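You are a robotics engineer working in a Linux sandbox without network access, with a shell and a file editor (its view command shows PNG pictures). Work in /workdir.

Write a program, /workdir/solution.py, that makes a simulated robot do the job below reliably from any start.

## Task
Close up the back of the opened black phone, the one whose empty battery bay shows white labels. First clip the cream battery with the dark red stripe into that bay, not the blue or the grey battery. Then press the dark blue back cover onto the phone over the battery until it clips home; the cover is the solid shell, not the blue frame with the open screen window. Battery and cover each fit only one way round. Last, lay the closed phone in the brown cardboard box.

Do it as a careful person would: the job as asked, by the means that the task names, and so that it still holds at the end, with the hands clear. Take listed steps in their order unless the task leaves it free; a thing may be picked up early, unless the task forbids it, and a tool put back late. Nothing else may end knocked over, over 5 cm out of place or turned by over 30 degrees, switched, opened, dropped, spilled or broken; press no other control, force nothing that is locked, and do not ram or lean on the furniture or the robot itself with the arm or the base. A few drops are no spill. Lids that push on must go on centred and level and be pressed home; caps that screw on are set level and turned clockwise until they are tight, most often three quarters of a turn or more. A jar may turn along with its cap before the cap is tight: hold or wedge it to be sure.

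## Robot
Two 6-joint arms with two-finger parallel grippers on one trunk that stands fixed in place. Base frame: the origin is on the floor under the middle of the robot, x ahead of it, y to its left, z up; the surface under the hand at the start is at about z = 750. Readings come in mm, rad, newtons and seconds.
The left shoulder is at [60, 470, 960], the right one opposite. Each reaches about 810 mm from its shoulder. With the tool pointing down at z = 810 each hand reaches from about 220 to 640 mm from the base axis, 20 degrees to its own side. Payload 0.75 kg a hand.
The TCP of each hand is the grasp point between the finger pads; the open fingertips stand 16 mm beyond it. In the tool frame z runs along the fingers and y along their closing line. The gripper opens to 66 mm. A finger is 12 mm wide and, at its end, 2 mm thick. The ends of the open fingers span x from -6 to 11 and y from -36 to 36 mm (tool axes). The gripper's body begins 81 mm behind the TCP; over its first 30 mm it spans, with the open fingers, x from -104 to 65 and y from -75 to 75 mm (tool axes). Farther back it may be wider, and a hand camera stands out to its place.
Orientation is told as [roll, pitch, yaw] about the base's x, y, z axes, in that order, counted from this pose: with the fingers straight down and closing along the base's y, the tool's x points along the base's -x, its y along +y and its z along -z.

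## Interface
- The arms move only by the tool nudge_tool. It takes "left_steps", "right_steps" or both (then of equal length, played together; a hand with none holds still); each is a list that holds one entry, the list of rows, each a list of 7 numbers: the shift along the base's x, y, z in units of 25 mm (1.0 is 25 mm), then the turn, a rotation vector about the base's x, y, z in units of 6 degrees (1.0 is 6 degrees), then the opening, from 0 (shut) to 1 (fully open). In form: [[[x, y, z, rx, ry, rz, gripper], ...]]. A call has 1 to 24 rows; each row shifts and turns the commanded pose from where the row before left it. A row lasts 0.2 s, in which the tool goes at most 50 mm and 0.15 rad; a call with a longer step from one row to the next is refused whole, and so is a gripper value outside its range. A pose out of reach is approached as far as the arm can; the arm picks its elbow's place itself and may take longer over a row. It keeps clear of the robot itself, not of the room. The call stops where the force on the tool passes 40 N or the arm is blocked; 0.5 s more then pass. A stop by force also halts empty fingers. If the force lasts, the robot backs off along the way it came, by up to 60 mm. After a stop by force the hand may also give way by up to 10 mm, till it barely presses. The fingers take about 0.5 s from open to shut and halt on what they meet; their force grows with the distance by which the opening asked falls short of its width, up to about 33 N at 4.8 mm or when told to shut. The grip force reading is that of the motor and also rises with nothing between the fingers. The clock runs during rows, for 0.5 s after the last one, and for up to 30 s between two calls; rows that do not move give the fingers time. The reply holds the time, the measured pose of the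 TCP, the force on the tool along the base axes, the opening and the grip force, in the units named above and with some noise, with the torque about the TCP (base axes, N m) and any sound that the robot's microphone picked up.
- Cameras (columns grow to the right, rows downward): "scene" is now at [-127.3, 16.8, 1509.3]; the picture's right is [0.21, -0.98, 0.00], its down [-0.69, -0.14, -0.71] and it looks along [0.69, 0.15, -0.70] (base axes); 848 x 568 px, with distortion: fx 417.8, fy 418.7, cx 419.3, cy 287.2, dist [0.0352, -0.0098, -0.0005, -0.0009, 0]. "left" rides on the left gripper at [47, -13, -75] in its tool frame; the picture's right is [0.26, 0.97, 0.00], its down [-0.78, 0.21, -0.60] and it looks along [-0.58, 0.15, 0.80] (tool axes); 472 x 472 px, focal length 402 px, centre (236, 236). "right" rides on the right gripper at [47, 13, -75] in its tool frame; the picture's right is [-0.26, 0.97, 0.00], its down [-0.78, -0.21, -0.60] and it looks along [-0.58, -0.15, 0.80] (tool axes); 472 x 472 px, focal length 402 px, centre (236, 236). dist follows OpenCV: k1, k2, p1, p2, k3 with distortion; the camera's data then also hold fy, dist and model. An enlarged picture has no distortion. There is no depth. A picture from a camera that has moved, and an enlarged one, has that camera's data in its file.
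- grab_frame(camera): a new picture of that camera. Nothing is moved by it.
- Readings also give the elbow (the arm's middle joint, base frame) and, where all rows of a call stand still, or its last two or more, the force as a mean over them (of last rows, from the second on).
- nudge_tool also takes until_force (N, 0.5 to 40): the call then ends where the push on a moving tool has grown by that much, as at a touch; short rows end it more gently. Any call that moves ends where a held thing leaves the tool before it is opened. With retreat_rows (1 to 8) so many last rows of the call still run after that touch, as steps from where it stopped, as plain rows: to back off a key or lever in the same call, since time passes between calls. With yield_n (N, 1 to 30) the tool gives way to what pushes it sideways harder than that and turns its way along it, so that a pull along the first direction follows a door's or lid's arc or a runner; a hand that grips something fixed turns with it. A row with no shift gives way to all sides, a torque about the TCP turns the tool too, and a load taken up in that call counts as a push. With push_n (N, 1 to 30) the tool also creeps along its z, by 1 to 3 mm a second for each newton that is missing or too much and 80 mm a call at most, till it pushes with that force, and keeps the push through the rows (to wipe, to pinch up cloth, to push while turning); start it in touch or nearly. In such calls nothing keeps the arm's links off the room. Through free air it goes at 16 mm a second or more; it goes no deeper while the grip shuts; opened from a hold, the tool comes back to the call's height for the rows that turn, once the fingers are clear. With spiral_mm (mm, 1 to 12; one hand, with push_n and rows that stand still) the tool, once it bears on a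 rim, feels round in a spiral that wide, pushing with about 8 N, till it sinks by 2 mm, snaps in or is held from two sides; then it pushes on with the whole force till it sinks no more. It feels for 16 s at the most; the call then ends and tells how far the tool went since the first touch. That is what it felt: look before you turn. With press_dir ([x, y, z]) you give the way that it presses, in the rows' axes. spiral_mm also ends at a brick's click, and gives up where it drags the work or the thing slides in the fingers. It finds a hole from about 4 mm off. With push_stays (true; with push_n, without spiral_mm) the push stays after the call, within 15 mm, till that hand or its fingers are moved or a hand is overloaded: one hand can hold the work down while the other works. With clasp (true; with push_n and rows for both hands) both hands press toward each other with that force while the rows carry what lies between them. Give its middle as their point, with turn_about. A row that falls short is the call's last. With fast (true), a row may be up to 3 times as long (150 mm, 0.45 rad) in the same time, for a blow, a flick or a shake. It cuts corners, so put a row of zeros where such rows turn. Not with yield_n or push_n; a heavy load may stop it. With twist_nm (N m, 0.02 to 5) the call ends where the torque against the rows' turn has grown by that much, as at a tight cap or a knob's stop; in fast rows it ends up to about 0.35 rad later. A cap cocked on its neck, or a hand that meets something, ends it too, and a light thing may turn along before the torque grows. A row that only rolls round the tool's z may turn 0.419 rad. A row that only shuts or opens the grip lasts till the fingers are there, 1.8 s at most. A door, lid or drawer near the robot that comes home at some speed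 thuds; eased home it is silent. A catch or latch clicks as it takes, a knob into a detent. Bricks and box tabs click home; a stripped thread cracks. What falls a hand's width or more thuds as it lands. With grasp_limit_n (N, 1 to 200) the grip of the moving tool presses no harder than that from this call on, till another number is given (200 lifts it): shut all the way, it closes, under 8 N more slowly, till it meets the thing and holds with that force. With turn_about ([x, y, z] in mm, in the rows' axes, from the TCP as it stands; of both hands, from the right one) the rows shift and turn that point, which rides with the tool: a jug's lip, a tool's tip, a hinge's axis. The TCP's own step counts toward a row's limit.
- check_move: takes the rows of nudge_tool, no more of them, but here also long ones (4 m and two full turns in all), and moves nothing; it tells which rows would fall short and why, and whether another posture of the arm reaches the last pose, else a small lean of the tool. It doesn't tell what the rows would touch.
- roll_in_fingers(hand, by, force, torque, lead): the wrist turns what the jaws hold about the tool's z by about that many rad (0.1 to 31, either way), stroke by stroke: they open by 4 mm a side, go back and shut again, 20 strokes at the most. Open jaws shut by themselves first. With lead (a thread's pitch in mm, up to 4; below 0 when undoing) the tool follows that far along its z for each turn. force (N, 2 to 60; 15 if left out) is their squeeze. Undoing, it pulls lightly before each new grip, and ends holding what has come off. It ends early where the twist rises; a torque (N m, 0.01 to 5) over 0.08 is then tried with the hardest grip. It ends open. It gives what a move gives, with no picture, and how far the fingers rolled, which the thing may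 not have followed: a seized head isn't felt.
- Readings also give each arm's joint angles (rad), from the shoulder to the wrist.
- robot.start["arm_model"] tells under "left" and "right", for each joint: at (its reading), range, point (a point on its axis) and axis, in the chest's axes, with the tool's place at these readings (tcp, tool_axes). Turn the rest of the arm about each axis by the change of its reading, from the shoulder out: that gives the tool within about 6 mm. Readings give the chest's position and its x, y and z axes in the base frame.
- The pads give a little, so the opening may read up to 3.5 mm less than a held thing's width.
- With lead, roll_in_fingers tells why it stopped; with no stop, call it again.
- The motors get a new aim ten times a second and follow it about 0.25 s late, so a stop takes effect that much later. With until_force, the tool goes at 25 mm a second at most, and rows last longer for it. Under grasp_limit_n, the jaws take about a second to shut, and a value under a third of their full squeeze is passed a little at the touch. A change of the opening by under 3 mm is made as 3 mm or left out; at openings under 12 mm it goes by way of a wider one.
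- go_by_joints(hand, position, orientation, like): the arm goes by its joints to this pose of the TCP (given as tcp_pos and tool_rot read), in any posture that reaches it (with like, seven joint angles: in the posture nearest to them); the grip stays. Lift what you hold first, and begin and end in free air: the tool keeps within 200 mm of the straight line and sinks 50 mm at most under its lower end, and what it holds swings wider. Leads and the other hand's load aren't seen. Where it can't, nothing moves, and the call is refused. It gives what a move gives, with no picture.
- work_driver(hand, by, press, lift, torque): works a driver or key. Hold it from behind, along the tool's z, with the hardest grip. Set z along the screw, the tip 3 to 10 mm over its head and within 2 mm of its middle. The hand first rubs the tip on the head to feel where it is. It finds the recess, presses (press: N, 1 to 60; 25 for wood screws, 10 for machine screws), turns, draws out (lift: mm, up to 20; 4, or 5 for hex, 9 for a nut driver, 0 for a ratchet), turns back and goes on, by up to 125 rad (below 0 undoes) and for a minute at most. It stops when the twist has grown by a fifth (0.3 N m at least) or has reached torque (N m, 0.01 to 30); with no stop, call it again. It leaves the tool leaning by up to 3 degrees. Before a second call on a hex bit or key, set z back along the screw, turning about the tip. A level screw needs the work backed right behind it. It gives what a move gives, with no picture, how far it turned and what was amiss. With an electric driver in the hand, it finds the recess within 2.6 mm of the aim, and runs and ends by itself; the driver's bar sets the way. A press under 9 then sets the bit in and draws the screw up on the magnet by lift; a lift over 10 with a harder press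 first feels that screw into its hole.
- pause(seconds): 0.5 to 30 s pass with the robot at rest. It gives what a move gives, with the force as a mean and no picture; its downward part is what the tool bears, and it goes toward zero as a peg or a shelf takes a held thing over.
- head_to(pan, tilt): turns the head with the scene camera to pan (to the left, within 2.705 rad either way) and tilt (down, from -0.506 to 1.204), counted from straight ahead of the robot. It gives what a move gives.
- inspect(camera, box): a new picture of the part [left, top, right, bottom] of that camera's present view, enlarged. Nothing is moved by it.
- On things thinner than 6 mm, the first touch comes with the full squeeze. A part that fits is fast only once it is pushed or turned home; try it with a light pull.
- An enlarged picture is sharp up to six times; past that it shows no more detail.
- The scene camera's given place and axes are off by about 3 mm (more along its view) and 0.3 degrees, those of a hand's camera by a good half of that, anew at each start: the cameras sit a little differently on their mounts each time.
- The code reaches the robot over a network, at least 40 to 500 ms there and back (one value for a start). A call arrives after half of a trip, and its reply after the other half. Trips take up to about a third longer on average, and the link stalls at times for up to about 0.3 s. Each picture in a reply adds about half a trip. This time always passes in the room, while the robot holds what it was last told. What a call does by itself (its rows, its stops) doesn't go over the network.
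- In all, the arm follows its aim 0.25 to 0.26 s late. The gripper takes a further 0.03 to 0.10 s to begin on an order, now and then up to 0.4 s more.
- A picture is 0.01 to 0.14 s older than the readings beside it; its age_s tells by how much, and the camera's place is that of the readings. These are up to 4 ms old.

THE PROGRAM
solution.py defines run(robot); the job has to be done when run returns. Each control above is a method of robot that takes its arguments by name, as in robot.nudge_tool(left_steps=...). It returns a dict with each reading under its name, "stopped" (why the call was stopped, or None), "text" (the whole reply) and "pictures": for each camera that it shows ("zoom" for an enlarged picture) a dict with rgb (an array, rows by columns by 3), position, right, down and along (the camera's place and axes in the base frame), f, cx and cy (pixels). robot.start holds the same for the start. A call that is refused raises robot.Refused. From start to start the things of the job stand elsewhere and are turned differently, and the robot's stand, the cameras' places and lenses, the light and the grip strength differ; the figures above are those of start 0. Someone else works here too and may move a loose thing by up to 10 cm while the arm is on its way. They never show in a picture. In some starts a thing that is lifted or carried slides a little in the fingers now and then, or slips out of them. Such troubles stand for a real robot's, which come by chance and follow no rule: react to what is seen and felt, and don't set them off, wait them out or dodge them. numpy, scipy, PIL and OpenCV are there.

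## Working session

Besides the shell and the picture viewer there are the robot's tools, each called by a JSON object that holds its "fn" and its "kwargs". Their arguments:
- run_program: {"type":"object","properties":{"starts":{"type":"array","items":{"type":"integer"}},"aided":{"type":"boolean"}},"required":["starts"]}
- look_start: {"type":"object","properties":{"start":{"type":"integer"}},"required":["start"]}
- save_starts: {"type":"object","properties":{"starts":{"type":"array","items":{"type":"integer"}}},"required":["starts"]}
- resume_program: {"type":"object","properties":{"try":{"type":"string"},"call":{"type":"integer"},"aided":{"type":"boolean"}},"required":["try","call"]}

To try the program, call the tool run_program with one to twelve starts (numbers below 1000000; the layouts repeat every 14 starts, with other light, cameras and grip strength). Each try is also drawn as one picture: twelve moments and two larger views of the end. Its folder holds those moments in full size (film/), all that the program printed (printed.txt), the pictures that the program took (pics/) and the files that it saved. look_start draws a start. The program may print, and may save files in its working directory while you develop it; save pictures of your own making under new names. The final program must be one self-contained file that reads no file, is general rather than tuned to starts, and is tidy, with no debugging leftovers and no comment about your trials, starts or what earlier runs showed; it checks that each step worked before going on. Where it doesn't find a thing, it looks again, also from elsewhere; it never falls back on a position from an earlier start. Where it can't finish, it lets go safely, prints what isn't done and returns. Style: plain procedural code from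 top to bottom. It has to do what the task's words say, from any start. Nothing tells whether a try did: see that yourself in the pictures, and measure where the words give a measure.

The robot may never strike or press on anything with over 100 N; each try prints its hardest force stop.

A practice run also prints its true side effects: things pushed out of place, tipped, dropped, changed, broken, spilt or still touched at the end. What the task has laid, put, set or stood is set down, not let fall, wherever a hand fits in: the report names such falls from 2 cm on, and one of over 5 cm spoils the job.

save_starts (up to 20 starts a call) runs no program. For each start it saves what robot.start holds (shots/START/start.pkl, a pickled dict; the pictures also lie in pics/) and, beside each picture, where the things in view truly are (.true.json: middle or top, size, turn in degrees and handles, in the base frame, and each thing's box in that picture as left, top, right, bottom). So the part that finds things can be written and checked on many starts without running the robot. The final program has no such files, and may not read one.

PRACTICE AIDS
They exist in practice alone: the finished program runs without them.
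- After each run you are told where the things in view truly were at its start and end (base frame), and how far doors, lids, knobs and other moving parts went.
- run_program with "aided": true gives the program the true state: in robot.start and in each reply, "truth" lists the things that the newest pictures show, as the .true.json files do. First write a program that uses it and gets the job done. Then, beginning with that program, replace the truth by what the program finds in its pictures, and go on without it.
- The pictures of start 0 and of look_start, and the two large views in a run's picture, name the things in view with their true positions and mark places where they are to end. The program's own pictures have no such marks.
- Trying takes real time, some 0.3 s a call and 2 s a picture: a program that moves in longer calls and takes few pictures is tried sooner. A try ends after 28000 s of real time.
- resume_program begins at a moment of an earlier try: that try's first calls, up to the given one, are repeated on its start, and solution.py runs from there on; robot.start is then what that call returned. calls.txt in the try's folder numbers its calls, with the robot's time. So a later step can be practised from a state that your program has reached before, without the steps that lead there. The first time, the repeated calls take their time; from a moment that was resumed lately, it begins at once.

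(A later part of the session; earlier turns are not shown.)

```bash
cd /workdir && cat src/a_motion.py src/c_room.py
```

```text
"""Close up a keypad phone: clip in its battery, press on its back cover, lay it in the box.

The head camera finds things by their edges and colours, and each hand's camera measures them
against its own fingers. The phone is first laid where both arms work well. Each part is tucked in
by one corner, drawn against two walls, and pressed until it is heard to snap. Every step is looked
at before the next one begins; after any trouble it is done anew from where things then lie.

Poses are 4x4 matrices in the base frame (mm).
"""
import contextlib
import itertools

import cv2
import numpy as np
from numpy.linalg import inv, norm
from scipy import ndimage
from scipy.spatial.transform import Rotation

HANDS = ("left", "right")
SIDE = {"left": 1, "right": -1}
BENCH = 750.0
FULL_OPEN = 66.0
QUARTERS = (0, 90, 180, 270)
JOINTS = [0, 1, 3, 4, 5, 6]
DOWN = np.diag([-1.0, 1.0, -1.0, 1.0])
SLACK = np.array([0.8, 2.0, 3.0, 1.5, 3.0, 2.0]) / 1000   # a joint is not turned back for less than this (rad)
GIVE = np.array([0, 5.4, 3.8, 0, 0, 0]) / 1e6             # rad per N mm of shoulder and elbow
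SAGGED = np.array([0, 5, 8, 0, -3.5, 0]) / 1000           # how the commands lead the joints after a stop (rad)
STRETCHED = 0.9                                           # elbow angle (rad) under which the arm is nearly straight

world = {"snaps": 0, "setbacks": 0, "bodies": {}}
arms = {hand: {} for hand in HANDS}


class Trouble(Exception):
    """A step went wrong; the text says how."""


# ---------------------------------------------------------------- geometry

def shift(x=0.0, y=0.0, z=0.0):
    pose = np.eye(4)
    pose[:3, 3] = x, y, z
    return pose


def spin(vector):
    pose = np.eye(4)
    pose[:3, :3] = Rotation.from_rotvec(vector).as_matrix()
    return pose


def turn(x=0.0, y=0.0, z=0.0):
    return spin(np.radians([x, y, z]))


def rotvec(pose):
    return Rotation.from_matrix(pose[:3, :3]).as_rotvec()


def apply(pose, points):
    return np.asarray(points, float) @ pose[:3, :3].T + pose[:3, 3]


def placed(position, pose):
    """The orientation of pose at another position."""
    result = pose.copy()
    result[:3, 3] = position
    return result


def yaw_of(pose):
    return np.degrees(np.arctan2(pose[1, 0], pose[0, 0]))


def tilt_of(pose):
    return np.degrees(np.arccos(np.clip(pose[2, 2], -1, 1)))


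def level(pose):
    return placed(pose[:3, 3], turn(z=yaw_of(pose)))


def gap_between(goal, pose):
    """Shift (mm) and rotation vector (rad) that lead from pose to goal."""
    return np.r_[goal[:3, 3] - pose[:3, 3], rotvec(goal @ inv(pose))]


# ---------------------------------------------------------------- arms

def call(name, **arguments):
    reply = getattr(world["robot"], name)(**arguments)
    if "left_tcp_pos" in reply:
        world["readings"] = reply
    world["snaps"] += "snap" in str(reply.get("heard", ""))
    return reply


def other(hand):
    return HANDS[1 - HANDS.index(hand)]


def reading(hand, name):
    return np.array(world["readings"][f"{hand}_{name}"])


def read_pose(hand):
    pose = shift(*reading(hand, "tcp_pos"))
    pose[:3, :3] = Rotation.from_euler("xyz", reading(hand, "tool_rot")).as_matrix()
    return pose @ DOWN


def tool_pose(hand):
    """The tool's pose, with the error of the read orientation taken out."""
    pose = read_pose(hand)
    return placed(pose[:3, 3], arms[hand]["skew"] @ pose)


def forward(hand, angles):
    """The read pose of the tool at these joint angles, and its Jacobian."""
    model = world["robot"].start["arm_model"][hand]
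    chain = shift(*world["robot"].start["chest position"])
    axes, points = [], []
    for joint, angle in zip(JOINTS, angles):
        axis, point = np.array(model["axis"][joint]), np.array(model["point"][joint])
        axes.append(chain[:3, :3] @ axis)
        points.append(apply(chain, point))
        chain = chain @ shift(*point) @ spin(axis * (angle - model["at"][joint])) @ shift(*-point)
    tool = shift(*model["tcp"])
    tool[:3, :3] = Rotation.from_matrix(np.transpose(model["tool_axes"])).as_matrix()
    tool = chain @ tool
    return tool, np.vstack([np.cross(axes, tool[:3, 3] - points).T, np.transpose(axes)])


def solve(hand, pose, angles):
    """Joint angles near the given ones for a read pose, or None if it is out of reach."""
    angles = np.array(angles, float)
    for _ in range(40):
        tool, jacobian = forward(hand, angles)
        step = np.linalg.lstsq(jacobian, gap_between(pose, tool), rcond=None)[0]
        angles += step / max(1.0, abs(step).max() / 0.3)
        if abs(step).max() < 1e-5:
            return angles
    return None


def joints_now(hand):
    angles = reading(hand, "joint angles")[JOINTS]
    exact = solve(hand, read_pose(hand), angles)
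    return angles if exact is None else exact


def joints_for(hand, goal):
    """Joint angles that bring the tool to goal, clear of the trunk and with some travel to spare, or None."""
    model = world["robot"].start["arm_model"][hand]
    pose = placed(goal[:3, 3], inv(arms[hand]["skew"]) @ goal)
    knuckles = apply(pose, list(itertools.product((-8, 8), (-33, 33), [-65])))
    angles = solve(hand, pose, np.array(model["at"])[JOINTS])
    if angles is None or knuckles[:, 0].min() < 208 - 0.3 * (goal[2, 3] - BENCH - 22):
        return None
    angles = (angles + np.pi) % (2 * np.pi) - np.pi
    low, high = np.array(model["range"])[JOINTS].T
    inside = np.all(angles > low + 0.03) and np.all(angles < high - 0.03)
    return angles if inside and angles[2] > 0.4 and angles[4] > 0.2 else None


def reach(hand, goal):
    angles = joints_for(hand, goal)
    if angles is None:
        raise Trouble(f"the {hand} arm cannot reach {np.round(goal[:3, 3])}")
    return angles


def clear_of_body(hand, goal):
    """Ask the robot whether the arm keeps clear of its body at goal, with a little to spare."""
    step = gap_between(placed(goal[:3, 3] - [6, 0, 0], inv(arms[hand]["skew"]) @ goal), read_pose(hand))
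    row = [*map(float, np.r_[step[:3] / 25, np.degrees(step[3:]) / 6]), 1.0]
    return "body" not in call("check_move", **{f"{hand}_steps": [[row]]})["text"]


def friction(hand, angles):
    """By how much each joint's command must lead the joint to keep it moving (rad)."""
    lever = abs(forward(hand, angles)[1][2, 1])
    return np.array([3.0, 2.8 + 0.0375 * lever, 8.0, 2.0, 3.5, 2.5]) / 1000


def send(hand, rows, **options):
    return call("nudge_tool", **{f"{hand}_steps": [[list(map(float, row)) for row in rows]]}, **options)


def still_rows(hand, count):
    return [[0.0] * 6 + [arms[hand]["opening"] / FULL_OPEN]] * count


def rows_between(hand, commands):
    """Rows that lead the commanded pose through these joint angles."""
    poses = [forward(hand, angles)[0] for angles in commands]
    rows = []
    for first, last in zip(poses, poses[1:]):
        step = gap_between(last, first)
        pieces = int(np.ceil(max(norm(step[:3]) / 48, norm(step[3:]) / 0.145, 1)))
        rows += [[*step[:3] / 25 / pieces, *np.degrees(step[3:]) / 6 / pieces, arms[hand]["opening"] / FULL_OPEN]] * pieces
    return rows


def play(hand, rows):
    for index in range(0, len(rows), 24):
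        stopped = send(hand, rows[index:index + 24])["stopped"]
        if stopped:
            arms[hand]["lead"] = SAGGED.copy()
            raise Trouble(f"the {hand} arm was stopped: {stopped}")


def way_to(hand, goal, pace):
    """Joint angles along the straight way to goal, about pace mm apart."""
    first, last = joints_now(hand), reach(hand, goal)
    origin = read_pose(hand)[:3, 3]
    swing = abs(last - first)[[0, 3, 4, 5]].sum()
    count = int(np.ceil(max(norm(goal[:3, 3] - origin) / pace, swing / min(0.13, 0.012 * pace), 2)))
    return [moved_to(hand, first + part * (last - first), origin + part * (goal[:3, 3] - origin))
            for part in np.arange(1, count + 1) / count]


def moved_to(hand, angles, position):
    """Joint angles that bring the tool to position, turned as it is at the given angles."""
    result = solve(hand, placed(position, forward(hand, angles)[0]), angles)
    return angles if result is None else result


def in_turns(way, stretched):
    """The way, with shoulder and elbow taking turns where a nearly straight arm has them turn opposite ways.

    Their friction together would read as a force that stops the arm. The joint that lifts the hand goes first.
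    """
    result = way[:1]
    for angles in way[1:]:
        step = angles - result[-1]
        if min(angles[2], result[-1][2]) > stretched or step[1] * step[2] >= 0:
            result.append(angles)
            continue
        pieces = int(np.ceil(abs(step[2]) / 0.07))
        for _ in range(pieces):
            lifted, there = result[-1] + np.minimum(step, 0) * [0, 1, 1, 0, 0, 0] / pieces, result[-1] + step / pieces
            result += [lifted, lifted, there, there]
    return result


def follow(hand, way, stretched=STRETCHED):
    """Go through a list of joint angles, leading every joint by its friction."""
    arm, first = arms[hand], joints_now(hand)
    width = friction(hand, way[-1])
    way, lead, dragged = in_turns([first] + way, stretched), arm["lead"], first
    commands = [first + lead]
    for previous, angles in zip(way, way[1:]):
        step = angles - dragged
        moving = abs(step) > np.where(step * lead > 0, 0.0006, SLACK)
        lead = np.where(moving, np.sign(step) * width, np.clip(lead, -width, width))
        if angles[2] < stretched and lead[1] * lead[2] < 0:
            # the joint that waits leans the same way as the one that moves, so that their frictions cancel in the reading
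            leaning = np.sign(lead[1:3] @ moving[1:3]) * min(0.6, 3 * (stretched - angles[2]))
            lead[1:3] = np.where(moving[1:3], lead[1:3], leaning * width[1:3])
            commands.append(previous + lead * [1, 0.5, 0.5, 1, 1, 1])
        dragged = np.where(moving, angles, dragged)
        commands.append(angles + lead)
    play(hand, rows_between(hand, commands) + still_rows(hand, 1))
    reached = joints_now(hand)
    arm["lead"] = np.where(abs(reached - first) > 0.012, lead, np.clip(way[-1] + lead - reached, -width, width))


def move(hand, goal, pace=22.0):
    follow(hand, way_to(hand, goal, pace))


def glide(hand, goal):
    """A slow move in touch with the work, which keeps its height even with the arm fairly straight."""
    follow(hand, way_to(hand, goal, 3), STRETCHED - 0.15)


def bear_down(hand, newtons):
    """Add about this much downward push. Only shoulder and elbow take part, so that the tip does not wander."""
    arm, first = arms[hand], joints_now(hand)
    push = -forward(hand, first)[1][2] * newtons * GIVE
    play(hand, rows_between(hand, [first + arm["lead"] + push * part for part in (0, 0.4, 0.8, 1)]) + still_rows(hand, 2))
    arm["lead"] = arm["lead"] + push - (joints_now(hand) - first)
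    return reading(hand, "contact_force")[2]


def ease_off(hand):
    """Take the push off, so that the hand stays where it is when the fingers open."""
    first = joints_now(hand)
    play(hand, rows_between(hand, [first + arms[hand]["lead"] * part for part in (1, 0.5, 0)]) + still_rows(hand, 1))
    arms[hand]["lead"] = first - joints_now(hand)


# ---------------------------------------------------------------- what stands where

TRUNK = (shift(z=830), np.array([380.0, 1200, 830]))
# Points under the gripper's rail, block, camera and wrist.
GRIPPER_BODY = [[x, y, z]
                for x0, x1, half, z in ((-30, 30, 75, -81), (-104, -42, 27, -92), (42, 65, 26, -66), (-45, 45, 45, -190))
                for x in np.linspace(x0, x1, 6) for y in np.linspace(-half, half, half // 5)]


def remember(name, pose):
    """Keep a thing's place as a block (pose of its top, size); the box is kept as its four walls."""
    if name == "box":
        for side in (-1, 1):
            world["bodies"][f"box end {side}"] = (pose @ shift(x=97.5 * side), np.array([5.0, 170, 60]))
            world["bodies"][f"box side {side}"] = (pose @ shift(y=82.5 * side), np.array([200.0, 5, 60]))
    else:
        world["bodies"][name.split()[-1]] = (pose, size_of(name))


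def remember_stand(name, pose):
    """A part that lies level well above the bench has something under it."""
    known = world["bodies"].get(f"{name} stand")
    raised = name in PARTS and lowest(name, pose) > BENCH + 20 and tilt_of(pose) < 6
    if raised and (not known or norm((known[0] - pose)[:2, 3]) < 18):
        world["bodies"][f"{name} stand"] = (level(pose) @ shift(z=-size_of(name)[2]), np.array(PARTS[name]["stand"]))


def forget(name):
    world["bodies"].pop(name.split()[-1], None)


def bodies_but(*names):
    return [body for name, body in world["bodies"].items() if name not in names]


def lowest(name, pose):
    return apply(pose, corners_of(size_of(name)))[:, 2].min()


def upper_face(name, pose):
    """The frame of the face that is uppermost, in the thing's own frame."""
    return np.eye(4) if pose[2, 2] > 0 else shift(z=-size_of(name)[2]) @ turn(x=180)


def bodies_round(name, pose):
    """All but the thing itself and the stand that it lies on."""
    own = name.split()[-1]
    return bodies_but(own, f"{own} stand") if lowest(name, pose) > BENCH + 20 else bodies_but(own)


def column(name):
    """The space over and under a thing, as a block."""
    pose, size = world["bodies"][name]
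    return shift(z=100) @ level(pose), size + [0, 0, 200]


def clearance(points, bodies):
    """The least distance of the points (the last but one axis) from these bodies; below 0 inside one.

    A body is a block, or a drum if it is as long as it is wide.
    """
    least = np.full(np.shape(points)[:-2], 1000.0)
    for pose, size in bodies:
        offsets = abs(apply(inv(pose), points) + [0, 0, size[2] / 2])
        if size[0] == size[1]:
            offsets[..., 0], offsets[..., 1] = np.hypot(offsets[..., 0], offsets[..., 1]), 0
        beyond = offsets - size / 2
        distances = norm(np.maximum(beyond, 0), axis=-1) + np.minimum(beyond.max(axis=-1), 0)
        least = np.minimum(least, distances.min(axis=-1))
    return least


def outline(name):
    """Points round the lower edge of a thing."""
    length, width, height = size_of(name)
    return rim(-length / 2, length / 2, -width / 2, width / 2, 3, -height, 9)[:, :3]


def gripper_points(opening):
    """Points on the fingers and the gripper's body, in the tool's frame."""
    return np.array([[x, side * (opening / 2 + thickness), 16.4 - up] for up in range(0, 80, 10) for side in (-1, 1)
                     for x in (-1.7 - 0.37 * up, 3.2, 8.1 + 0.3 * up) for thickness in (0, 2.5 + 0.455 * up)] + GRIPPER_BODY)


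def overhang(tool):
    """How far the gripper's body reaches out low over the back of the bench, where the tall things stand on the right."""
    x, y, z = apply(tool, GRIPPER_BODY).T
    return max(0.0, x[z < BENCH + np.where(y < -100, 150, 65)].max(initial=0) - 380)
```

```bash
cd /workdir && cat src/d_seeing.py src/g_run.py src/z_run.py
```

```text
# ---------------------------------------------------------------- finding things

FAR_OFF = [30, 30, 30, 6, 6, 10]
NEAR_BY = [10, 10, 8, 4, 4, 8]
ON_BENCH = [8, 8, 0.7, 0.4, 0.4, 6]
STEADY = [4, 4, 2, 0.4, 0.4, 1.5]
KNOWN = [1.5, 1.5, 1.5, 0.5, 0.5, 0.7]
BY_SIDES = [6, 0.4, 4, 0.8, 8, 0.5]
BY_ENDS = [0.4, 6, 4, 8, 0.8, 0.5]
PIVOTING = [4, 0.02, 3, 0.03, 10, 0.03]
NEAR_AREA = (np.array([350.0, 20.0]), np.array([140.0, 250.0]))
FAR_AREA = (np.array([580.0, 0.0]), np.array([170.0, 250.0]))
SIDE_AREAS = [(np.array([400.0, 380.0 * side]), np.array([200.0, 150.0])) for side in (1, -1)]
TIPPED = [turn(), *(turn(x=angle) for angle in (15, -15, 30, -30)), *(turn(y=angle) for angle in (12, -12, 25, -25))]
TUMBLED = [*(turn(x=angle) for angle in (180, 90, 60, 120, 30, 150)), *(turn(y=angle) for angle in (90, -90, 60, -60, 35, -35))]
ATTITUDES = {"box": [turn()], "tumbled battery": TUMBLED, "cover": TIPPED + [turn(x=180), turn(x=55), turn(x=-55)]}


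def merit_of(shares):
    return np.average(list(shares.values()), weights=[1 + (part == "body") for part in shares])


def head_view(corners):
    """An enlarged picture from the head camera that takes in these points."""
    pixels = project(world["head"], corners)
    limit = np.array(world["head"]["rgb"].shape[1::-1])
    box = np.r_[np.clip(pixels.min(axis=0), 0, limit - 20), np.clip(pixels.max(axis=0), 20, limit)]
    picture = call("inspect", camera="scene", box=[int(edge) for edge in box])["pictures"]["zoom"]
    return view_of(picture, camera_pose(picture))


def area_view(area):
    """An enlarged picture of an area (middle, half size) of the bench."""
    middle, half = area
    return head_view([[*(middle + (half + 30) * [x, y]), z] for x in (-1, 1) for y in (-1, 1) for z in (BENCH, BENCH + 50)])


def hide_arm(view, hand):
    """Mark the part of a head camera's picture that the arm and its load cover."""
    tool, elbow = tool_pose(hand), reading(hand, "elbow")
    cube = 45 * np.array(list(itertools.product((-1, 1), repeat=3)))
    wrist = apply(tool, [0, 0, -200])
    hide(view, np.vstack([apply(tool, gripper_points(FULL_OPEN)), wrist + cube]))
    hide(view, np.vstack([wrist + cube, elbow + cube]))
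    if arms[hand]["load"]:
        hide(view, apply(tool @ arms[hand]["held"], corners_of(size_of(arms[hand]["load"]), 6)))


def hide_box(view, name):
    """The view with the box's walls marked, unless it is the box that is sought."""
    for body, (pose, size) in world["bodies"].items():
        if body.startswith("box") and name != "box":
            hide(view, apply(pose, corners_of(size, 2)))
    return view


def hide_thing(view, name, pose):
    hide(view, apply(pose, corners_of(size_of(name), 1.0)))


def hand_view(hand):
    """A picture from the hand's camera, placed by the corrected pose of the tool, with the fingers masked."""
    arm = arms[hand]
    picture = call("grab_frame", camera=hand)["pictures"][hand]
    tool = camera_pose(picture) @ inv(arm["given mount"])
    tool = placed(tool[:3, 3], arm["skew"] @ tool)
    view = view_of(picture, tool @ arm["mount"])
    view["tool"] = tool
    for side in (-1, 1):
        hide(view, apply(tool, finger_corners(side, reading(hand, "opening"), 0.8)))
    return view


def calibrate(hand):
    """Find where the camera really sits on the hand from how it sees the open fingers."""
    arm = arms[hand]
    view = view_of(call("grab_frame", camera=hand)["pictures"][hand], arm["given mount"])
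    fits = [fit(view, "open fingers", shift(z=depth), [3, 3, 3, 0.05, 0.05, 0.05], (5, 4, 3, 2, 1.2, 0.8, 0.5))
            for depth in (0, -3, 3)]
    fingers, shares = max(fits, key=lambda entry: merit_of(entry[1]))
    arm["mount"] = inv(fingers) @ arm["given mount"]
    log("calibrated", hand, merit_of(shares))
    return merit_of(shares) > 0.85


def colour_at(view, pose, xs, ys, zs=(0, 0)):
    spots = apply(pose, [list(itertools.product(*(np.linspace(*span, 7) for span in (xs, ys, zs))))])
    return np.median(sample(view["rgb"], project(view, spots))[0], axis=0) + 1


def has_colours(view, name, pose):
    """Tell the cream battery with its red stripe and the blue cover from things of like shape."""
    if name == "battery":
        cream, stripe = colour_at(view, pose, (-18, 24), (-4, 15)), colour_at(view, pose, (-20, 24), (-14, -8))
        return cream[0] >= cream[2] and stripe[0] - stripe[1] > 12 + abs(cream[0] - cream[1])
    if name == "tumbled battery":
        cream = colour_at(view, pose, (-18, 24), (-15, 15), (-4, -1))
        return 1.1 < cream[0] / cream[2] < 1.7 and cream[0] < 1.25 * cream[1] and cream[1] > 0.75 * np.median(view["rgb"])
    if name in ("cover", "closed phone"):
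        shell = colour_at(view, pose, (-20, 50), (-20, 20))
        return shell[2] > 1.25 * shell[0]
    return True


def spot(view, name, area):
    """The pose of a thing that lies in the area, level or not, or None."""
    big = name == "box"
    middle = np.array([*area[0], BENCH + (60 if big else 22)])
    best, best_merit = None, 0.68
    for attitude in ATTITUDES.get(name, TIPPED):
        for guess in search(view, name, middle, area[1], np.arange(0, 360, 4), 4 if big else 2, 4, attitude):
            pose, shares = fit(view, name, guess, [10, 10, 4, 3, 3, 10] if big else FAR_OFF,
                               (10, 6, 4, 3, 2) if big else (4, 3, 2, 1.2, 0.8, 0.8))
            if merit_of(shares) > best_merit and BENCH - 35 < pose[2, 3] < BENCH + 80 and has_colours(view, name, pose):
                best, best_merit = pose, merit_of(shares)
                note(view, name, pose, shares)
        if best_merit > 0.8:
            break
    return best


def locate(view, name, guess, loose, span):
    """The best fit of a thing in a hand's picture, from the guess, a search span mm round it, and shaken starts."""
    guesses = [guess]
    for up in (0, -9, 9) if span else ():
        guesses += search(view, name, guess[:3, 3] + [0, 0, up], (span, span), np.arange(-15, 16, 3), 1.5, 2,
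                          placed([0, 0, 0], guess))
    fits = [(*fit(view, name, start, loose, (5, 4, 3, 2, 1.2, 0.8, 0.5)), start) for start in guesses]
    pose, shares, guess = max(fits, key=lambda entry: merit_of(entry[1]))
    ray = (pose[:3, 3] - view["pose"][:3, 3]) / norm(pose[:3, 3] - view["pose"][:3, 3])
    for shake in np.random.default_rng(0).normal(size=(24, 7)):
        if merit_of(shares) > 0.97:
            break
        jolt = shake[:6] * np.minimum(loose, 3) / 2
        start = shift(*ray * shake[6] * min(loose[2], 3)) @ pose @ shift(*jolt[:3]) @ turn(*jolt[3:])
        rival = fit(view, name, guess, loose, (2.5, 1.8, 1.2, 0.8, 0.5), start)
        if merit_of(rival[1]) > merit_of(shares) + 0.02:
            pose, shares = rival
    return pose, shares


def look(hand, name, guess, loose=NEAR_BY, span=0, held=None, least=0.6):
    """Where the hand's camera sees a thing, and the view; held is the name and grip of what blocks the view."""
    view = hand_view(hand)
    if held:
        hide_thing(view, held[0], view["tool"] @ held[1])
    pose, shares = locate(view, name, guess, loose, span)
    note(view, name, pose, shares, (guess, loose, span))
    if merit_of(shares) < least:
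        raise Trouble(f"the {name} is not where the {hand} hand expects it")
    return pose, view


def note_phone(view, name, pose):
    """Bring the phone's place up to date from a view in which a part lies on or beside it."""
    hide_thing(view, name, pose)
    phone, shares = locate(view, "plain phone", world["bodies"]["phone"][0], [10, 10, 3, 1, 1, 8], 15)
    note(view, "plain phone", phone, shares)
    if merit_of(shares) > 0.5:
        remember("phone", phone)


def note_spool(view):
    """Bring the place of the light spool that the cover lay on up to date, if the view shows it."""
    stand, size = world["bodies"]["cover stand"]
    fits = [fit(view, "spool", guess, [10, 10, 4, 1, 1, 1], (4, 3, 2, 1.2, 0.8))
            for guess in search(view, "spool", stand[:3, 3], (70, 70), [0], 2, 5)]
    spool, shares = max(fits, key=lambda entry: merit_of(entry[1]))
    note(view, "spool", spool, shares)
    if merit_of(shares) > 0.8:
        world["bodies"]["cover stand"] = (level(spool), size)


def model_for(name, pose):
    return "tumbled battery" if name == "battery" and tilt_of(pose) > 35 else name


def learn_skew(hand, view, seen, lying):
    """Correct the tool's orientation so that a thing seen in the view lies as it is known to; gives its new pose."""
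    change = shift(*view["tool"][:3, 3]) @ placed([0, 0, 0], lying @ inv(seen)) @ shift(*-view["tool"][:3, 3])
    arms[hand]["skew"] = placed([0, 0, 0], change) @ arms[hand]["skew"]
    return change @ seen


# ---------------------------------------------------------------- the run

def look_round():
    """Turn the head to the bench, check both hand cameras, and note what stands where."""
    for hand in HANDS:
        set_opening(hand, FULL_OPEN)
        park(hand)
    call("head_to", pan=0.0, tilt=1.0)
    picture = call("grab_frame", camera="scene")["pictures"]["scene"]
    world["head"] = view_of(picture, camera_pose(picture))
    for hand in HANDS:
        if not calibrate(hand):
            move(hand, shift(260, SIDE[hand] * 90, 900) @ DOWN, 35)
            calibrate(hand)
            park(hand)
    for name in PARTS:
        remember_stand(name, find(name))
    find("box")


def clear_hands():
    """Lay down whatever is still held, and take both hands away."""
    for hand in HANDS:
        if holds(hand):
            with contextlib.suppress(Trouble):
                in_hand(hand)
            set_down(hand, free_place(arms[hand]["load"]))
        arms[hand]["load"] = None
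        park(hand)


STEPS = [("find the things", look_round),
         ("clip the battery into the phone", lambda: fit_part("battery", seat_battery)),
         ("press the back cover home", lambda: fit_part("cover", seat_cover)),
         ("lay the phone in the box", box_phone)]
ATTEMPTS = 15


def achieve(text, step):
    """Do a step, and after any trouble do it anew from where things now lie; tells whether it was done."""
    world["setbacks"] = 0
    for attempt in range(ATTEMPTS):
        try:
            if attempt:
                keep("trouble", step=text)
                clear_hands()
            step()
            return True
        except (Trouble, world["robot"].Refused, ValueError, cv2.error) as trouble:
            print(f"Trouble while trying to {text}: {trouble}")
            log(truth())
            world["setbacks"] += 1
    return False


def begin(robot):
    world.update(robot=robot, readings=robot.start, bodies={})
    for hand in HANDS:
        mount = inv(read_pose(hand)) @ camera_pose(robot.start["pictures"][hand])
        arms[hand].update({"skew": np.eye(4), "lead": np.zeros(6), "opening": FULL_OPEN, "load": None,
                           "given mount": mount, "mount": mount})


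def run(robot):
    begin(robot)
    undone = [text for text, _ in STEPS]
    for text, step in STEPS:
        world["snaps"] = 0
        if not achieve(text, step):
            break
        undone.remove(text)
    if not achieve("take the hands away", clear_hands):
        undone.append("take the hands away")
    print("Not done: " + ", ".join(undone) if undone else "Done.")
```

```bash
cd /workdir && cat src/e_handling.py
```

```text
# ---------------------------------------------------------------- handling

def grip_at(x, depth, turned=False, lean=0.0):
    """The tool's pose in a thing's frame, with the fingertips astride it at x and depth mm under its top."""
    return shift(x, 0, -depth) @ turn(z=180 * turned) @ turn(y=lean) @ shift(3.2, 0, 16.4) @ DOWN


def ranked(options, doubt):
    """Options (cost, ...) without their cost, the cheapest first.

    With each setback the costs count for less, so that a move that fails is not chosen again and again.
    """
    luck = np.random.default_rng(world["setbacks"]).normal(size=len(options)) * doubt * max(0, world["setbacks"] - 2)
    return [options[index][1:] for index in np.argsort(luck + [option[0] for option in options])]


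def outward(hand, pose):
    way = pose[:2, 3] - [60, 470 * SIDE[hand]]
    return way / norm(way)


def before(hand, goal, height):
    """A pose on the slanting way down to goal, along which no joint has to turn back."""
    x, y = outward(hand, goal)
    slant = -0.35 * np.array([x, y]) + 0.2 * SIDE[hand] * np.array([-y, x])
    return shift(*height * slant) @ goal @ shift(z=-height)


def set_opening(hand, opening):
    arms[hand]["opening"] = min(opening, FULL_OPEN)
    play(hand, still_rows(hand, 2))


def rise(hand, height, pace=10.0):
    """Lift the hand, drawing it in a little where the arm would become too straight."""
    tool = tool_pose(hand)
    for back in np.linspace(0, 0.5 * height, 6):
        goal = shift(*-back * outward(hand, tool), height) @ tool
        angles = joints_for(hand, goal)
        if angles is not None and angles[2] > 0.72:
            break
    move(hand, goal, pace)


def travel(hand, goal, pace=16.0):
    """Bring the tool with any load to goal, no higher than it takes to clear what stands in the way."""
    arm, points = arms[hand], gripper_points(reading(hand, "opening"))
    if arm["load"]:
        points = np.vstack([points, apply(arm["held"], outline(arm["load"]))])
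    way = [joints_now(hand)] + way_to(hand, goal, pace)
    heights, farthest = np.arange(0, 130, 4), max(15, overhang(tool_pose(hand)), overhang(goal))
    needs = []
    for angles in way:
        pose = forward(hand, angles)[0]
        pose = placed(pose[:3, 3], arm["skew"] @ pose)
        lifted = apply(pose, points) + heights[:, None, None] * [0, 0, 1]
        blocked = (clearance(lifted, bodies_but()) < 13) | (lifted[..., 2].min(axis=1) < BENCH + 11)
        blocked |= [overhang(shift(z=height) @ pose) > farthest + 3 for height in heights]
        needs.append(heights[blocked].max(initial=-4) + 4)
    steps = np.arange(len(way))
    lifts = (needs - 12 * np.maximum(abs(steps[:, None] - steps) - 1, 0)).max(axis=1)
    stops = [(way[0], lift) for lift in range(12, lifts[0], 12)] + list(zip(way, lifts))[int(not lifts[0]):]
    stops += [(way[-1], lift) for lift in range(0, lifts[-1], 12)[::-1]]
    follow(hand, [moved_to(hand, angles, forward(hand, angles)[0][:3, 3] + [0, 0, lift]) for angles, lift in stops])


def park(hand):
    """Take the empty hand up and out of the head camera's view."""
    rest = shift(250, SIDE[hand] * 330, 960) @ DOWN
    if norm(tool_pose(hand)[:3, 3] - rest[:3, 3]) > 40:
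        if tool_pose(hand)[2, 3] < BENCH + 90:
            rise(hand, BENCH + 110 - tool_pose(hand)[2, 3], 20)
        travel(hand, rest, 35)


def hover(hand, tool, opening=FULL_OPEN):
    """Bring the open hand to a pose over the bench, with the other one out of the way."""
    park(other(hand))
    set_opening(hand, opening)
    if tool_pose(hand)[2, 3] < BENCH + 70:
        rise(hand, BENCH + 85 - tool_pose(hand)[2, 3], 20)
    if tool[2, 3] < BENCH + 110 and norm((tool - tool_pose(hand))[:3, 3]) > 80:
        travel(hand, before(hand, tool, 25), 30)   # the arm sags over a long way
    travel(hand, tool, 20)


def search_views(name):
    """Views in which to seek a thing, each with its area: with the head first, then with each hand from above."""
    for area in ([FAR_AREA, NEAR_AREA] if name == "box" else [NEAR_AREA, FAR_AREA]) + SIDE_AREAS:
        for hand in HANDS:
            park(hand)
        yield area_view(area), area
    for hand, (x, yaw, lean) in itertools.product(HANDS, ((180, 0, 0), (320, 0, 0), (520, 180, 32))):
        tool = shift(x, SIDE[hand] * 90, 950) @ turn(z=yaw - lean * SIDE[hand]) @ turn(y=lean) @ DOWN
        if joints_for(hand, tool) is not None:
            hover(hand, tool)
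            yield hand_view(hand), (np.array([x + 80.0, SIDE[hand] * 90]), np.array([130.0, 130.0]))


def examine(name, model, pose):
    """Look from close by at a thing that may have fallen, and at what lies beside it; gives its pose, or None."""
    length, _, height = size_of(name)
    middle, options = apply(pose, [0, 0, -height / 2]), []
    for hand, yaw in itertools.product(HANDS, range(0, 360, 30)):
        tool = before(hand, shift(*middle) @ turn(z=yaw) @ grip_at(-15 - length / 4, 0), 65)
        angles, ray = joints_for(hand, tool), middle - (tool @ arms[hand]["mount"])[:3, 3]
        if angles is not None and angles[2] > 0.75:
            squarely = abs(ray @ pose[:3, 2]) / norm(ray)
            foreign = name in PARTS and hand != PARTS[name]["hand"]
            options.append((0.1 * abs(angles[5]) + 0.2 * foreign + overhang(tool) / 100 - squarely, hand, tool))
    if not options:
        return None
    hand, tool = ranked(options, 0.05)[0]
    hover(hand, tool)
    view = hand_view(hand)
    pose, shares = locate(view, model, pose, FAR_OFF, 25)
    guess = spot(view, model, (middle[:2], (45, 45))) if merit_of(shares) < 0.85 else None
    if guess is not None:
        pose, shares = max((pose, shares), locate(view, model, guess, FAR_OFF, 0), key=lambda entry: merit_of(entry[1]))
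    note(view, model, pose, shares, tag=true_pose(name))
    if merit_of(shares) < 0.65 or not has_colours(view, model, pose):
        return None
    if model != name:
        flipped = pose @ shift(z=-height) @ turn(x=180)
        front, back = (pose, flipped) if apply(inv(pose), view["pose"][:3, 3])[2] > 0 else (flipped, pose)
        pose = front if has_colours(view, name, front) else back
    if name in PARTS and "phone" in world["bodies"] and not (name == "cover" and at_home(name, pose)):
        note_phone(view, name, pose)
    if name == "cover" and "cover stand" in world["bodies"]:
        note_spool(view)
    return pose


def at_phone(name, pose, margin):
    return "phone" in world["bodies"] and clearance(apply(pose, outline(name)), [column("phone")]) < margin


def at_home(name, pose):
    """Whether a part lies about in its place on the phone."""
    offset = gap_between(world["bodies"]["phone"][0] @ PARTS[name]["home"], pose)
    return np.all(abs(offset) < [12, 12, 15, 0.25, 0.25, 0.15])


def find(name):
    """Seek a thing, starting with both hands out of the way."""
    for view, area in search_views(name):
        near = np.all(abs(area[0] - NEAR_AREA[0]) < NEAR_AREA[1])
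        for model in (name, "tumbled battery") if name == "battery" and near else (name,):
            pose = spot(hide_box(view, name), model, area)
            if pose is not None and name in PARTS:
                ray, above = pose[:3, 3] - view["pose"][:3, 3], lowest(name, pose) - BENCH
                if above < 0 or 40 < tilt_of(pose) < 140:
                    pose = shift(*-ray * above / ray[2]) @ pose
                if model != name or above < 18 or tilt_of(pose) > 5 or at_phone(name, pose, 10):
                    pose = examine(name, model, pose)
            elif pose is not None and name != "box" and near and tilt_of(pose) > 4:
                pose = examine(name, model, pose)
            if pose is not None:
                remember(name, pose)
                return pose
    raise Trouble(f"the {name} is nowhere to be seen")


def within_reach(hand, tools, bend=0.75):
    """Whether the arm reaches all these poses with its elbow bent by more than bend (rad)."""
    return all(angles is not None and angles[2] > bend for angles in (joints_for(hand, tool) for tool in tools))


def width_in(name, grip):
    return abs(grip[:3, 1]) @ size_of(name)


def finger_room(hand, tool, opening, bodies):
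    """How far the gripper keeps from these bodies on its slanting way down to tool."""
    return clearance(np.vstack([apply(before(hand, tool, height), gripper_points(opening)) for height in (3, 12, 24, 40)]), bodies)


def lookout(hand, name, tool):
    """The pose on the way to tool from which the camera has the whole thing in view."""
    return before(hand, tool, 55) @ shift(x=max(0, size_of(name)[0] / 2 - 35))


def grip_room(hand, name, pose, grip):
    """The room that the fingers have for this grip; 0 if the thing lies too steeply or the arm does not reach."""
    tool = pose @ grip
    steep = abs(tool[2, 1]) > 0.28 or tool[2, 2] > -0.85
    if steep or not within_reach(hand, (tool, lookout(hand, name, tool)), 0.55):
        return 0
    room = finger_room(hand, tool, min(width_in(name, grip) + 15, FULL_OPEN), bodies_round(name, pose))
    return room * (room > 2)


def choose_grip(name, pose, goal, depth, hands, turns, spread=(0, -0.12, 0.12, -0.24, 0.24, -0.34, 0.34)):
    """The hand and grip that bring a thing from pose to goal with the fingers clear, or None.

    The first hand is preferred. A leaning thing rocks when it is touched, so it is taken deeper where there is room.
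    The phone is thick enough for leaning fingers, which reach farther.
    """
    face, options = upper_face(name, pose), []
    extras = (0, 3) if tilt_of(pose @ face) > 8 else (0,)
    leans = (0,) if name in PARTS else (0, -18, 18, -36, 36)
    for hand, turned, x, deeper, lean in itertools.product(hands, turns, size_of(name)[0] * np.array(spread), extras, leans):
        grip = face @ grip_at(x, depth + deeper, turned, lean)
        room = grip_room(hand, name, pose, grip)
        last = joints_for(hand, shift(z=5) @ goal @ face @ grip_at(x, depth, turned)) if room else None
        if last is not None:
            first = joints_for(hand, pose @ grip)
            sunk = lowest(name, pose) - apply(pose @ grip, gripper_points(width_in(name, grip) + 15))[:, 2].min()
            cost = 4 * hands.index(hand) + 2 * abs(last[5] - first[5]) + 0.15 * abs(x) + 0.5 * abs(lean) - 2.5 * deeper
            cost += 2 * max(0, 10 - room) + 40 * max(0, 0.8 - first[2]) + 0.15 * overhang(pose @ grip) + 5 * max(0, sunk + 0.5)
            options.append((cost, hand, grip))
    return next((option for option in ranked(options, 0.7)[:8] if clear_of_body(option[0], pose @ option[1])), None)


def sight(hand, name, pose, tool, opening=FULL_OPEN):
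    """Bring the open hand to the pose tool and find there a thing that lies about at pose."""
    hover(hand, tool, opening)
    seen, view = look(hand, name, pose, span=25)
    if norm(seen[:3, 3] - pose[:3, 3]) > 24 or norm(rotvec(seen @ inv(pose))) > 0.3:
        raise Trouble(f"the {name} has been moved")
    if name.endswith("phone") and tilt_of(pose) < 3 and tilt_of(seen) < 8:
        return learn_skew(hand, view, seen, level(pose))
    return seen


def unhook(hand, name, pose):
    """Draw a thing that was taken beside a stand away from it, so that it does not catch there on lifting."""
    points = apply(pose, outline(name))
    for body, stand in world["bodies"].items():
        if body.endswith("stand") and lowest(name, pose) < BENCH + 20 and clearance(points, [stand]) < 5:
            away = min(points[:, :2] - stand[0][:2, 3], key=norm)
            move(hand, shift(*12 * away / norm(away), 2) @ tool_pose(hand), 4)


def pick_up(hand, name, pose, grip, tolerance):
    """Take a thing that lies about at pose; tolerance is how far the fingers may be off the grip (tool axes)."""
    width = width_in(name, grip)
    pose = sight(hand, name, pose, lookout(hand, name, pose @ grip), width + 15)
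    if name.split()[-1] != "battery":
        move(hand, before(hand, pose @ grip, 45), 10)
    for _ in range(6):
        for height in (22, 9, 0):
            move(hand, before(hand, pose @ grip, height), 5)
            pose, view = look(hand, name, pose)
        miss = (inv(pose @ grip) @ view["tool"])[:3, 3]
        log("miss", miss)
        if np.all(abs(miss) < tolerance):
            break
        move(hand, before(hand, pose @ grip, 35), 10)
    else:
        raise Trouble(f"the fingers do not come to the right place at the {name}")
    arms[hand].update(load=name, held=inv(grip @ shift(miss[0], 0, miss[2])), width=width)
    forget(name)
    remember_stand(name, pose)
    set_opening(hand, 0)
    if abs(reading(hand, "opening") + 1 - width) > 3.5:
        set_opening(hand, width + 15)
        arms[hand]["load"] = None
        raise Trouble(f"the fingers missed the {name}")
    unhook(hand, name, pose)
    rise(hand, 16, 6)
    return in_hand(hand)


def holds(hand):
    return arms[hand]["load"] is not None and reading(hand, "opening") > arms[hand]["width"] - 5


def in_hand(hand):
    """Measure anew how the load sits in the fingers: its pose in the tool's frame."""
    arm = arms[hand]
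    if not holds(hand):
        raise Trouble(f"the {arm['load']} has slipped out of the fingers")
    pose, view = look(hand, arm["load"], tool_pose(hand) @ arm["held"], BY_SIDES if abs(arm["held"][1, 1]) > 0.7 else BY_ENDS)
    arm["held"] = inv(view["tool"]) @ pose
    return arm["held"]


def press(hand, most):
    """Bear down until something snaps or the hand stands with a push of most newtons, then ease off."""
    snaps = world["snaps"]
    for _ in range(25):
        height = tool_pose(hand)[2, 3]
        push = bear_down(hand, 3.0)
        log("press", reading(hand, "contact_force"), tool_pose(hand)[:3, 3])
        standing = height - tool_pose(hand)[2, 3] < 1.0
        if (push >= most and standing) or norm(reading(hand, "contact_force")) > 32 or world["snaps"] > snaps:
            break
    ease_off(hand)


def let_go(hand, wider=12.0):
    set_opening(hand, reading(hand, "opening") + wider)
    arms[hand]["load"] = None
    rise(hand, 24, 8)


def resting_pose(hand, place):
    """The tool's pose, with the fingers straight down, in which the load touches the bench at place."""
    arm = arms[hand]
    tool = place @ inv(arm["held"])
    tool = placed(tool[:3, 3], turn(z=np.degrees(np.arctan2(-tool[0, 1], tool[1, 1]))) @ DOWN)
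    return shift(z=BENCH - lowest(arm["load"], tool @ arm["held"])) @ tool


def set_down(hand, place):
    """Lay the load down at place, or end for end there if the wrist does not turn that far."""
    tool = resting_pose(hand, place)
    if joints_for(hand, tool) is None:
        tool = resting_pose(hand, place @ turn(z=180))
    travel(hand, before(hand, tool, 18))
    move(hand, before(hand, tool, 3), 5)
    press(hand, 8)
    let_go(hand)


def shove(hand, start, stride):
    """Lower the nearly shut fingers to the pose start and push along stride."""
    set_opening(hand, 14)
    for height in (25, 0):
        move(hand, before(hand, start, height), 8)
    glide(hand, shift(*stride) @ start)
    rise(hand, 25, 8)


def push_clear(name, pose):
    """Slide a thing that gives the fingers no hold out into the open, with the fingertips behind it or on its top."""
    others, points, corners = bodies_round(name, pose), apply(pose, outline(name)), apply(pose, corners_of(size_of(name)))
    middle, axis = corners.mean(axis=0), pose[:3, np.argmin(abs(pose[2, :2]))]
    options = []
    for quarter, distance in itertools.product(QUARTERS, (45, 80)):
        frame = shift(*middle) @ turn(z=np.degrees(np.arctan2(axis[1], axis[0])) + quarter)
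        stride = distance * frame[:3, 0]
        steps = np.linspace(0 * stride, stride, 5)
        rooms = clearance(points + steps[:, None], others)
        astray = np.maximum(0, abs(middle[:2] + stride[:2] - [300, 0]) - [35, 200]).sum()
        way_cost = 2 * astray - min(rooms[-1], 30) + 8 * max(0, min(rooms[0], 8) - min(rooms[1:])) + 0.1 * distance
        x, _, z = np.min(sorted(apply(inv(frame), corners), key=lambda corner: corner[0])[:4], axis=0)
        breadth = np.ptp(apply(inv(frame), corners)[:, 1])
        touches = [(cost + 8 * abs(side), shift(x - 15, 0.28 * breadth * side, z + up) @ turn(y=lean))
                   for cost, up, lean in ((5, 0.5, 0), (13, 3.5, 25)) for side in (0, -1, 1)]
        touches += [(0, shift(z=size_of(name)[2] / 2 - 6))] if abs(pose[2, 2]) > 0.96 else []
        for hand, yaw, (cost, touch) in itertools.product(HANDS, QUARTERS, touches):
            start, above = frame @ touch @ turn(z=yaw) @ grip_at(0, 0), frame @ turn(z=yaw) @ grip_at(-25, -65)
            if within_reach(hand, (start, shift(*stride) @ start, above)):
                room = min(finger_room(hand, shift(*step) @ start, 14, others + [TRUNK]) for step in steps)
                cost += way_cost + 4 * max(0, 8 - room) + 15 * max(0, 3 - room) + 0.1 * overhang(start)
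                options.append((cost + abs(reach(hand, start)[5]), hand, start, stride, above))
    if not options:
        raise Trouble(f"no hand reaches the {name}")
    hand, start, stride, above = ranked(options, 2)[0]
    log("push clear", name, hand, round(min(option[0] for option in options)), stride, start[:3, 3] - middle)
    seen = sight(hand, name, pose, above)
    shove(hand, shift(*(seen - pose)[:3, 3]) @ start, stride)


def edge_grips(name, pose):
    """Grips for a part that lies any way up, the handiest first: (hand, grip, quarter, lean).

    quarter turns the part's frame so that its upper edge lies at +x; lean is that of the tool in the turned frame.
    """
    options = []
    for hand, quarter, turned, outer in itertools.product(HANDS, QUARTERS, (False, True), (1, 0.5, 0, -0.5)):
        frame = pose @ turn(z=quarter)
        length, width, height = abs(turn(z=quarter)[:3, :3]) @ size_of(name)
        slope = (np.degrees(np.arctan2(frame[2, 0], frame[2, 2])) + 90) % 360 - 90
        if width > 56 or abs(frame[2, 1]) > 0.45 or not -10 < slope < 190 or (slope > 35 and outer < 1):
            continue
        back = 20 * np.clip((slope - 100) // 25, 0, 2)
        depth = (1 + 3 * outer) * frame[2, 0] ** 2 + (0.3 if height < 6 else 1.5) - back / 20
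        grip = (turn(z=quarter) @ shift(outer * (length / 2 - 6), 0, -height / 2) @ turn(y=slope - back)
                @ grip_at(0, depth, turned))
        room = finger_room(hand, pose @ grip, min(width + 15, FULL_OPEN), bodies_round(name, pose) + [TRUNK])
        stops = [before(hand, pose @ grip, up) for up in (0, 25, 55)]
        if room > 2 and max(map(overhang, stops)) < 14 and within_reach(hand, stops):
            cost = 2 * max(0, 10 - room) + 30 * abs(frame[2, 1]) + 0.3 * overhang(pose @ grip) + 2 * abs(outer)
            options.append((cost + abs(reach(hand, pose @ grip)[5]), hand, grip, quarter, slope - back))
    return ranked(options, 1.5)


def swing_down(name, hand, grip, quarter, lean, place):
    """The tool's poses that stand a part on its far edge and lower it toward lying face up at place, as far as they can."""
    length, _, height = abs(turn(z=quarter)[:3, :3]) @ size_of(name)
    hinge, first = place @ turn(z=quarter) @ shift(-length / 2, 0, -height), np.clip(lean - 35, 0, 78)
    held = shift(length / 2, 0, height) @ turn(z=-quarter) @ grip
    start = hinge @ turn(y=-first) @ held
    arc = [apply(hinge @ turn(y=-slope) @ held, [3.2, 0, 13]) for slope in np.linspace(first, min(first, 15), 8)]
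    tools = []
    for tool in (shift(*pinch - arc[0]) @ start for pinch in arc):
        room = clearance(apply(tool, gripper_points(FULL_OPEN)), bodies_but(name) + [TRUNK])
        if room < 8 or apply(tool, GRIPPER_BODY)[:, 2].min() < BENCH + 12 or overhang(tool) > 14:
            break
        tools.append(tool)
    return tools if tools and within_reach(hand, tools + [shift(z=40) @ start]) else []
```

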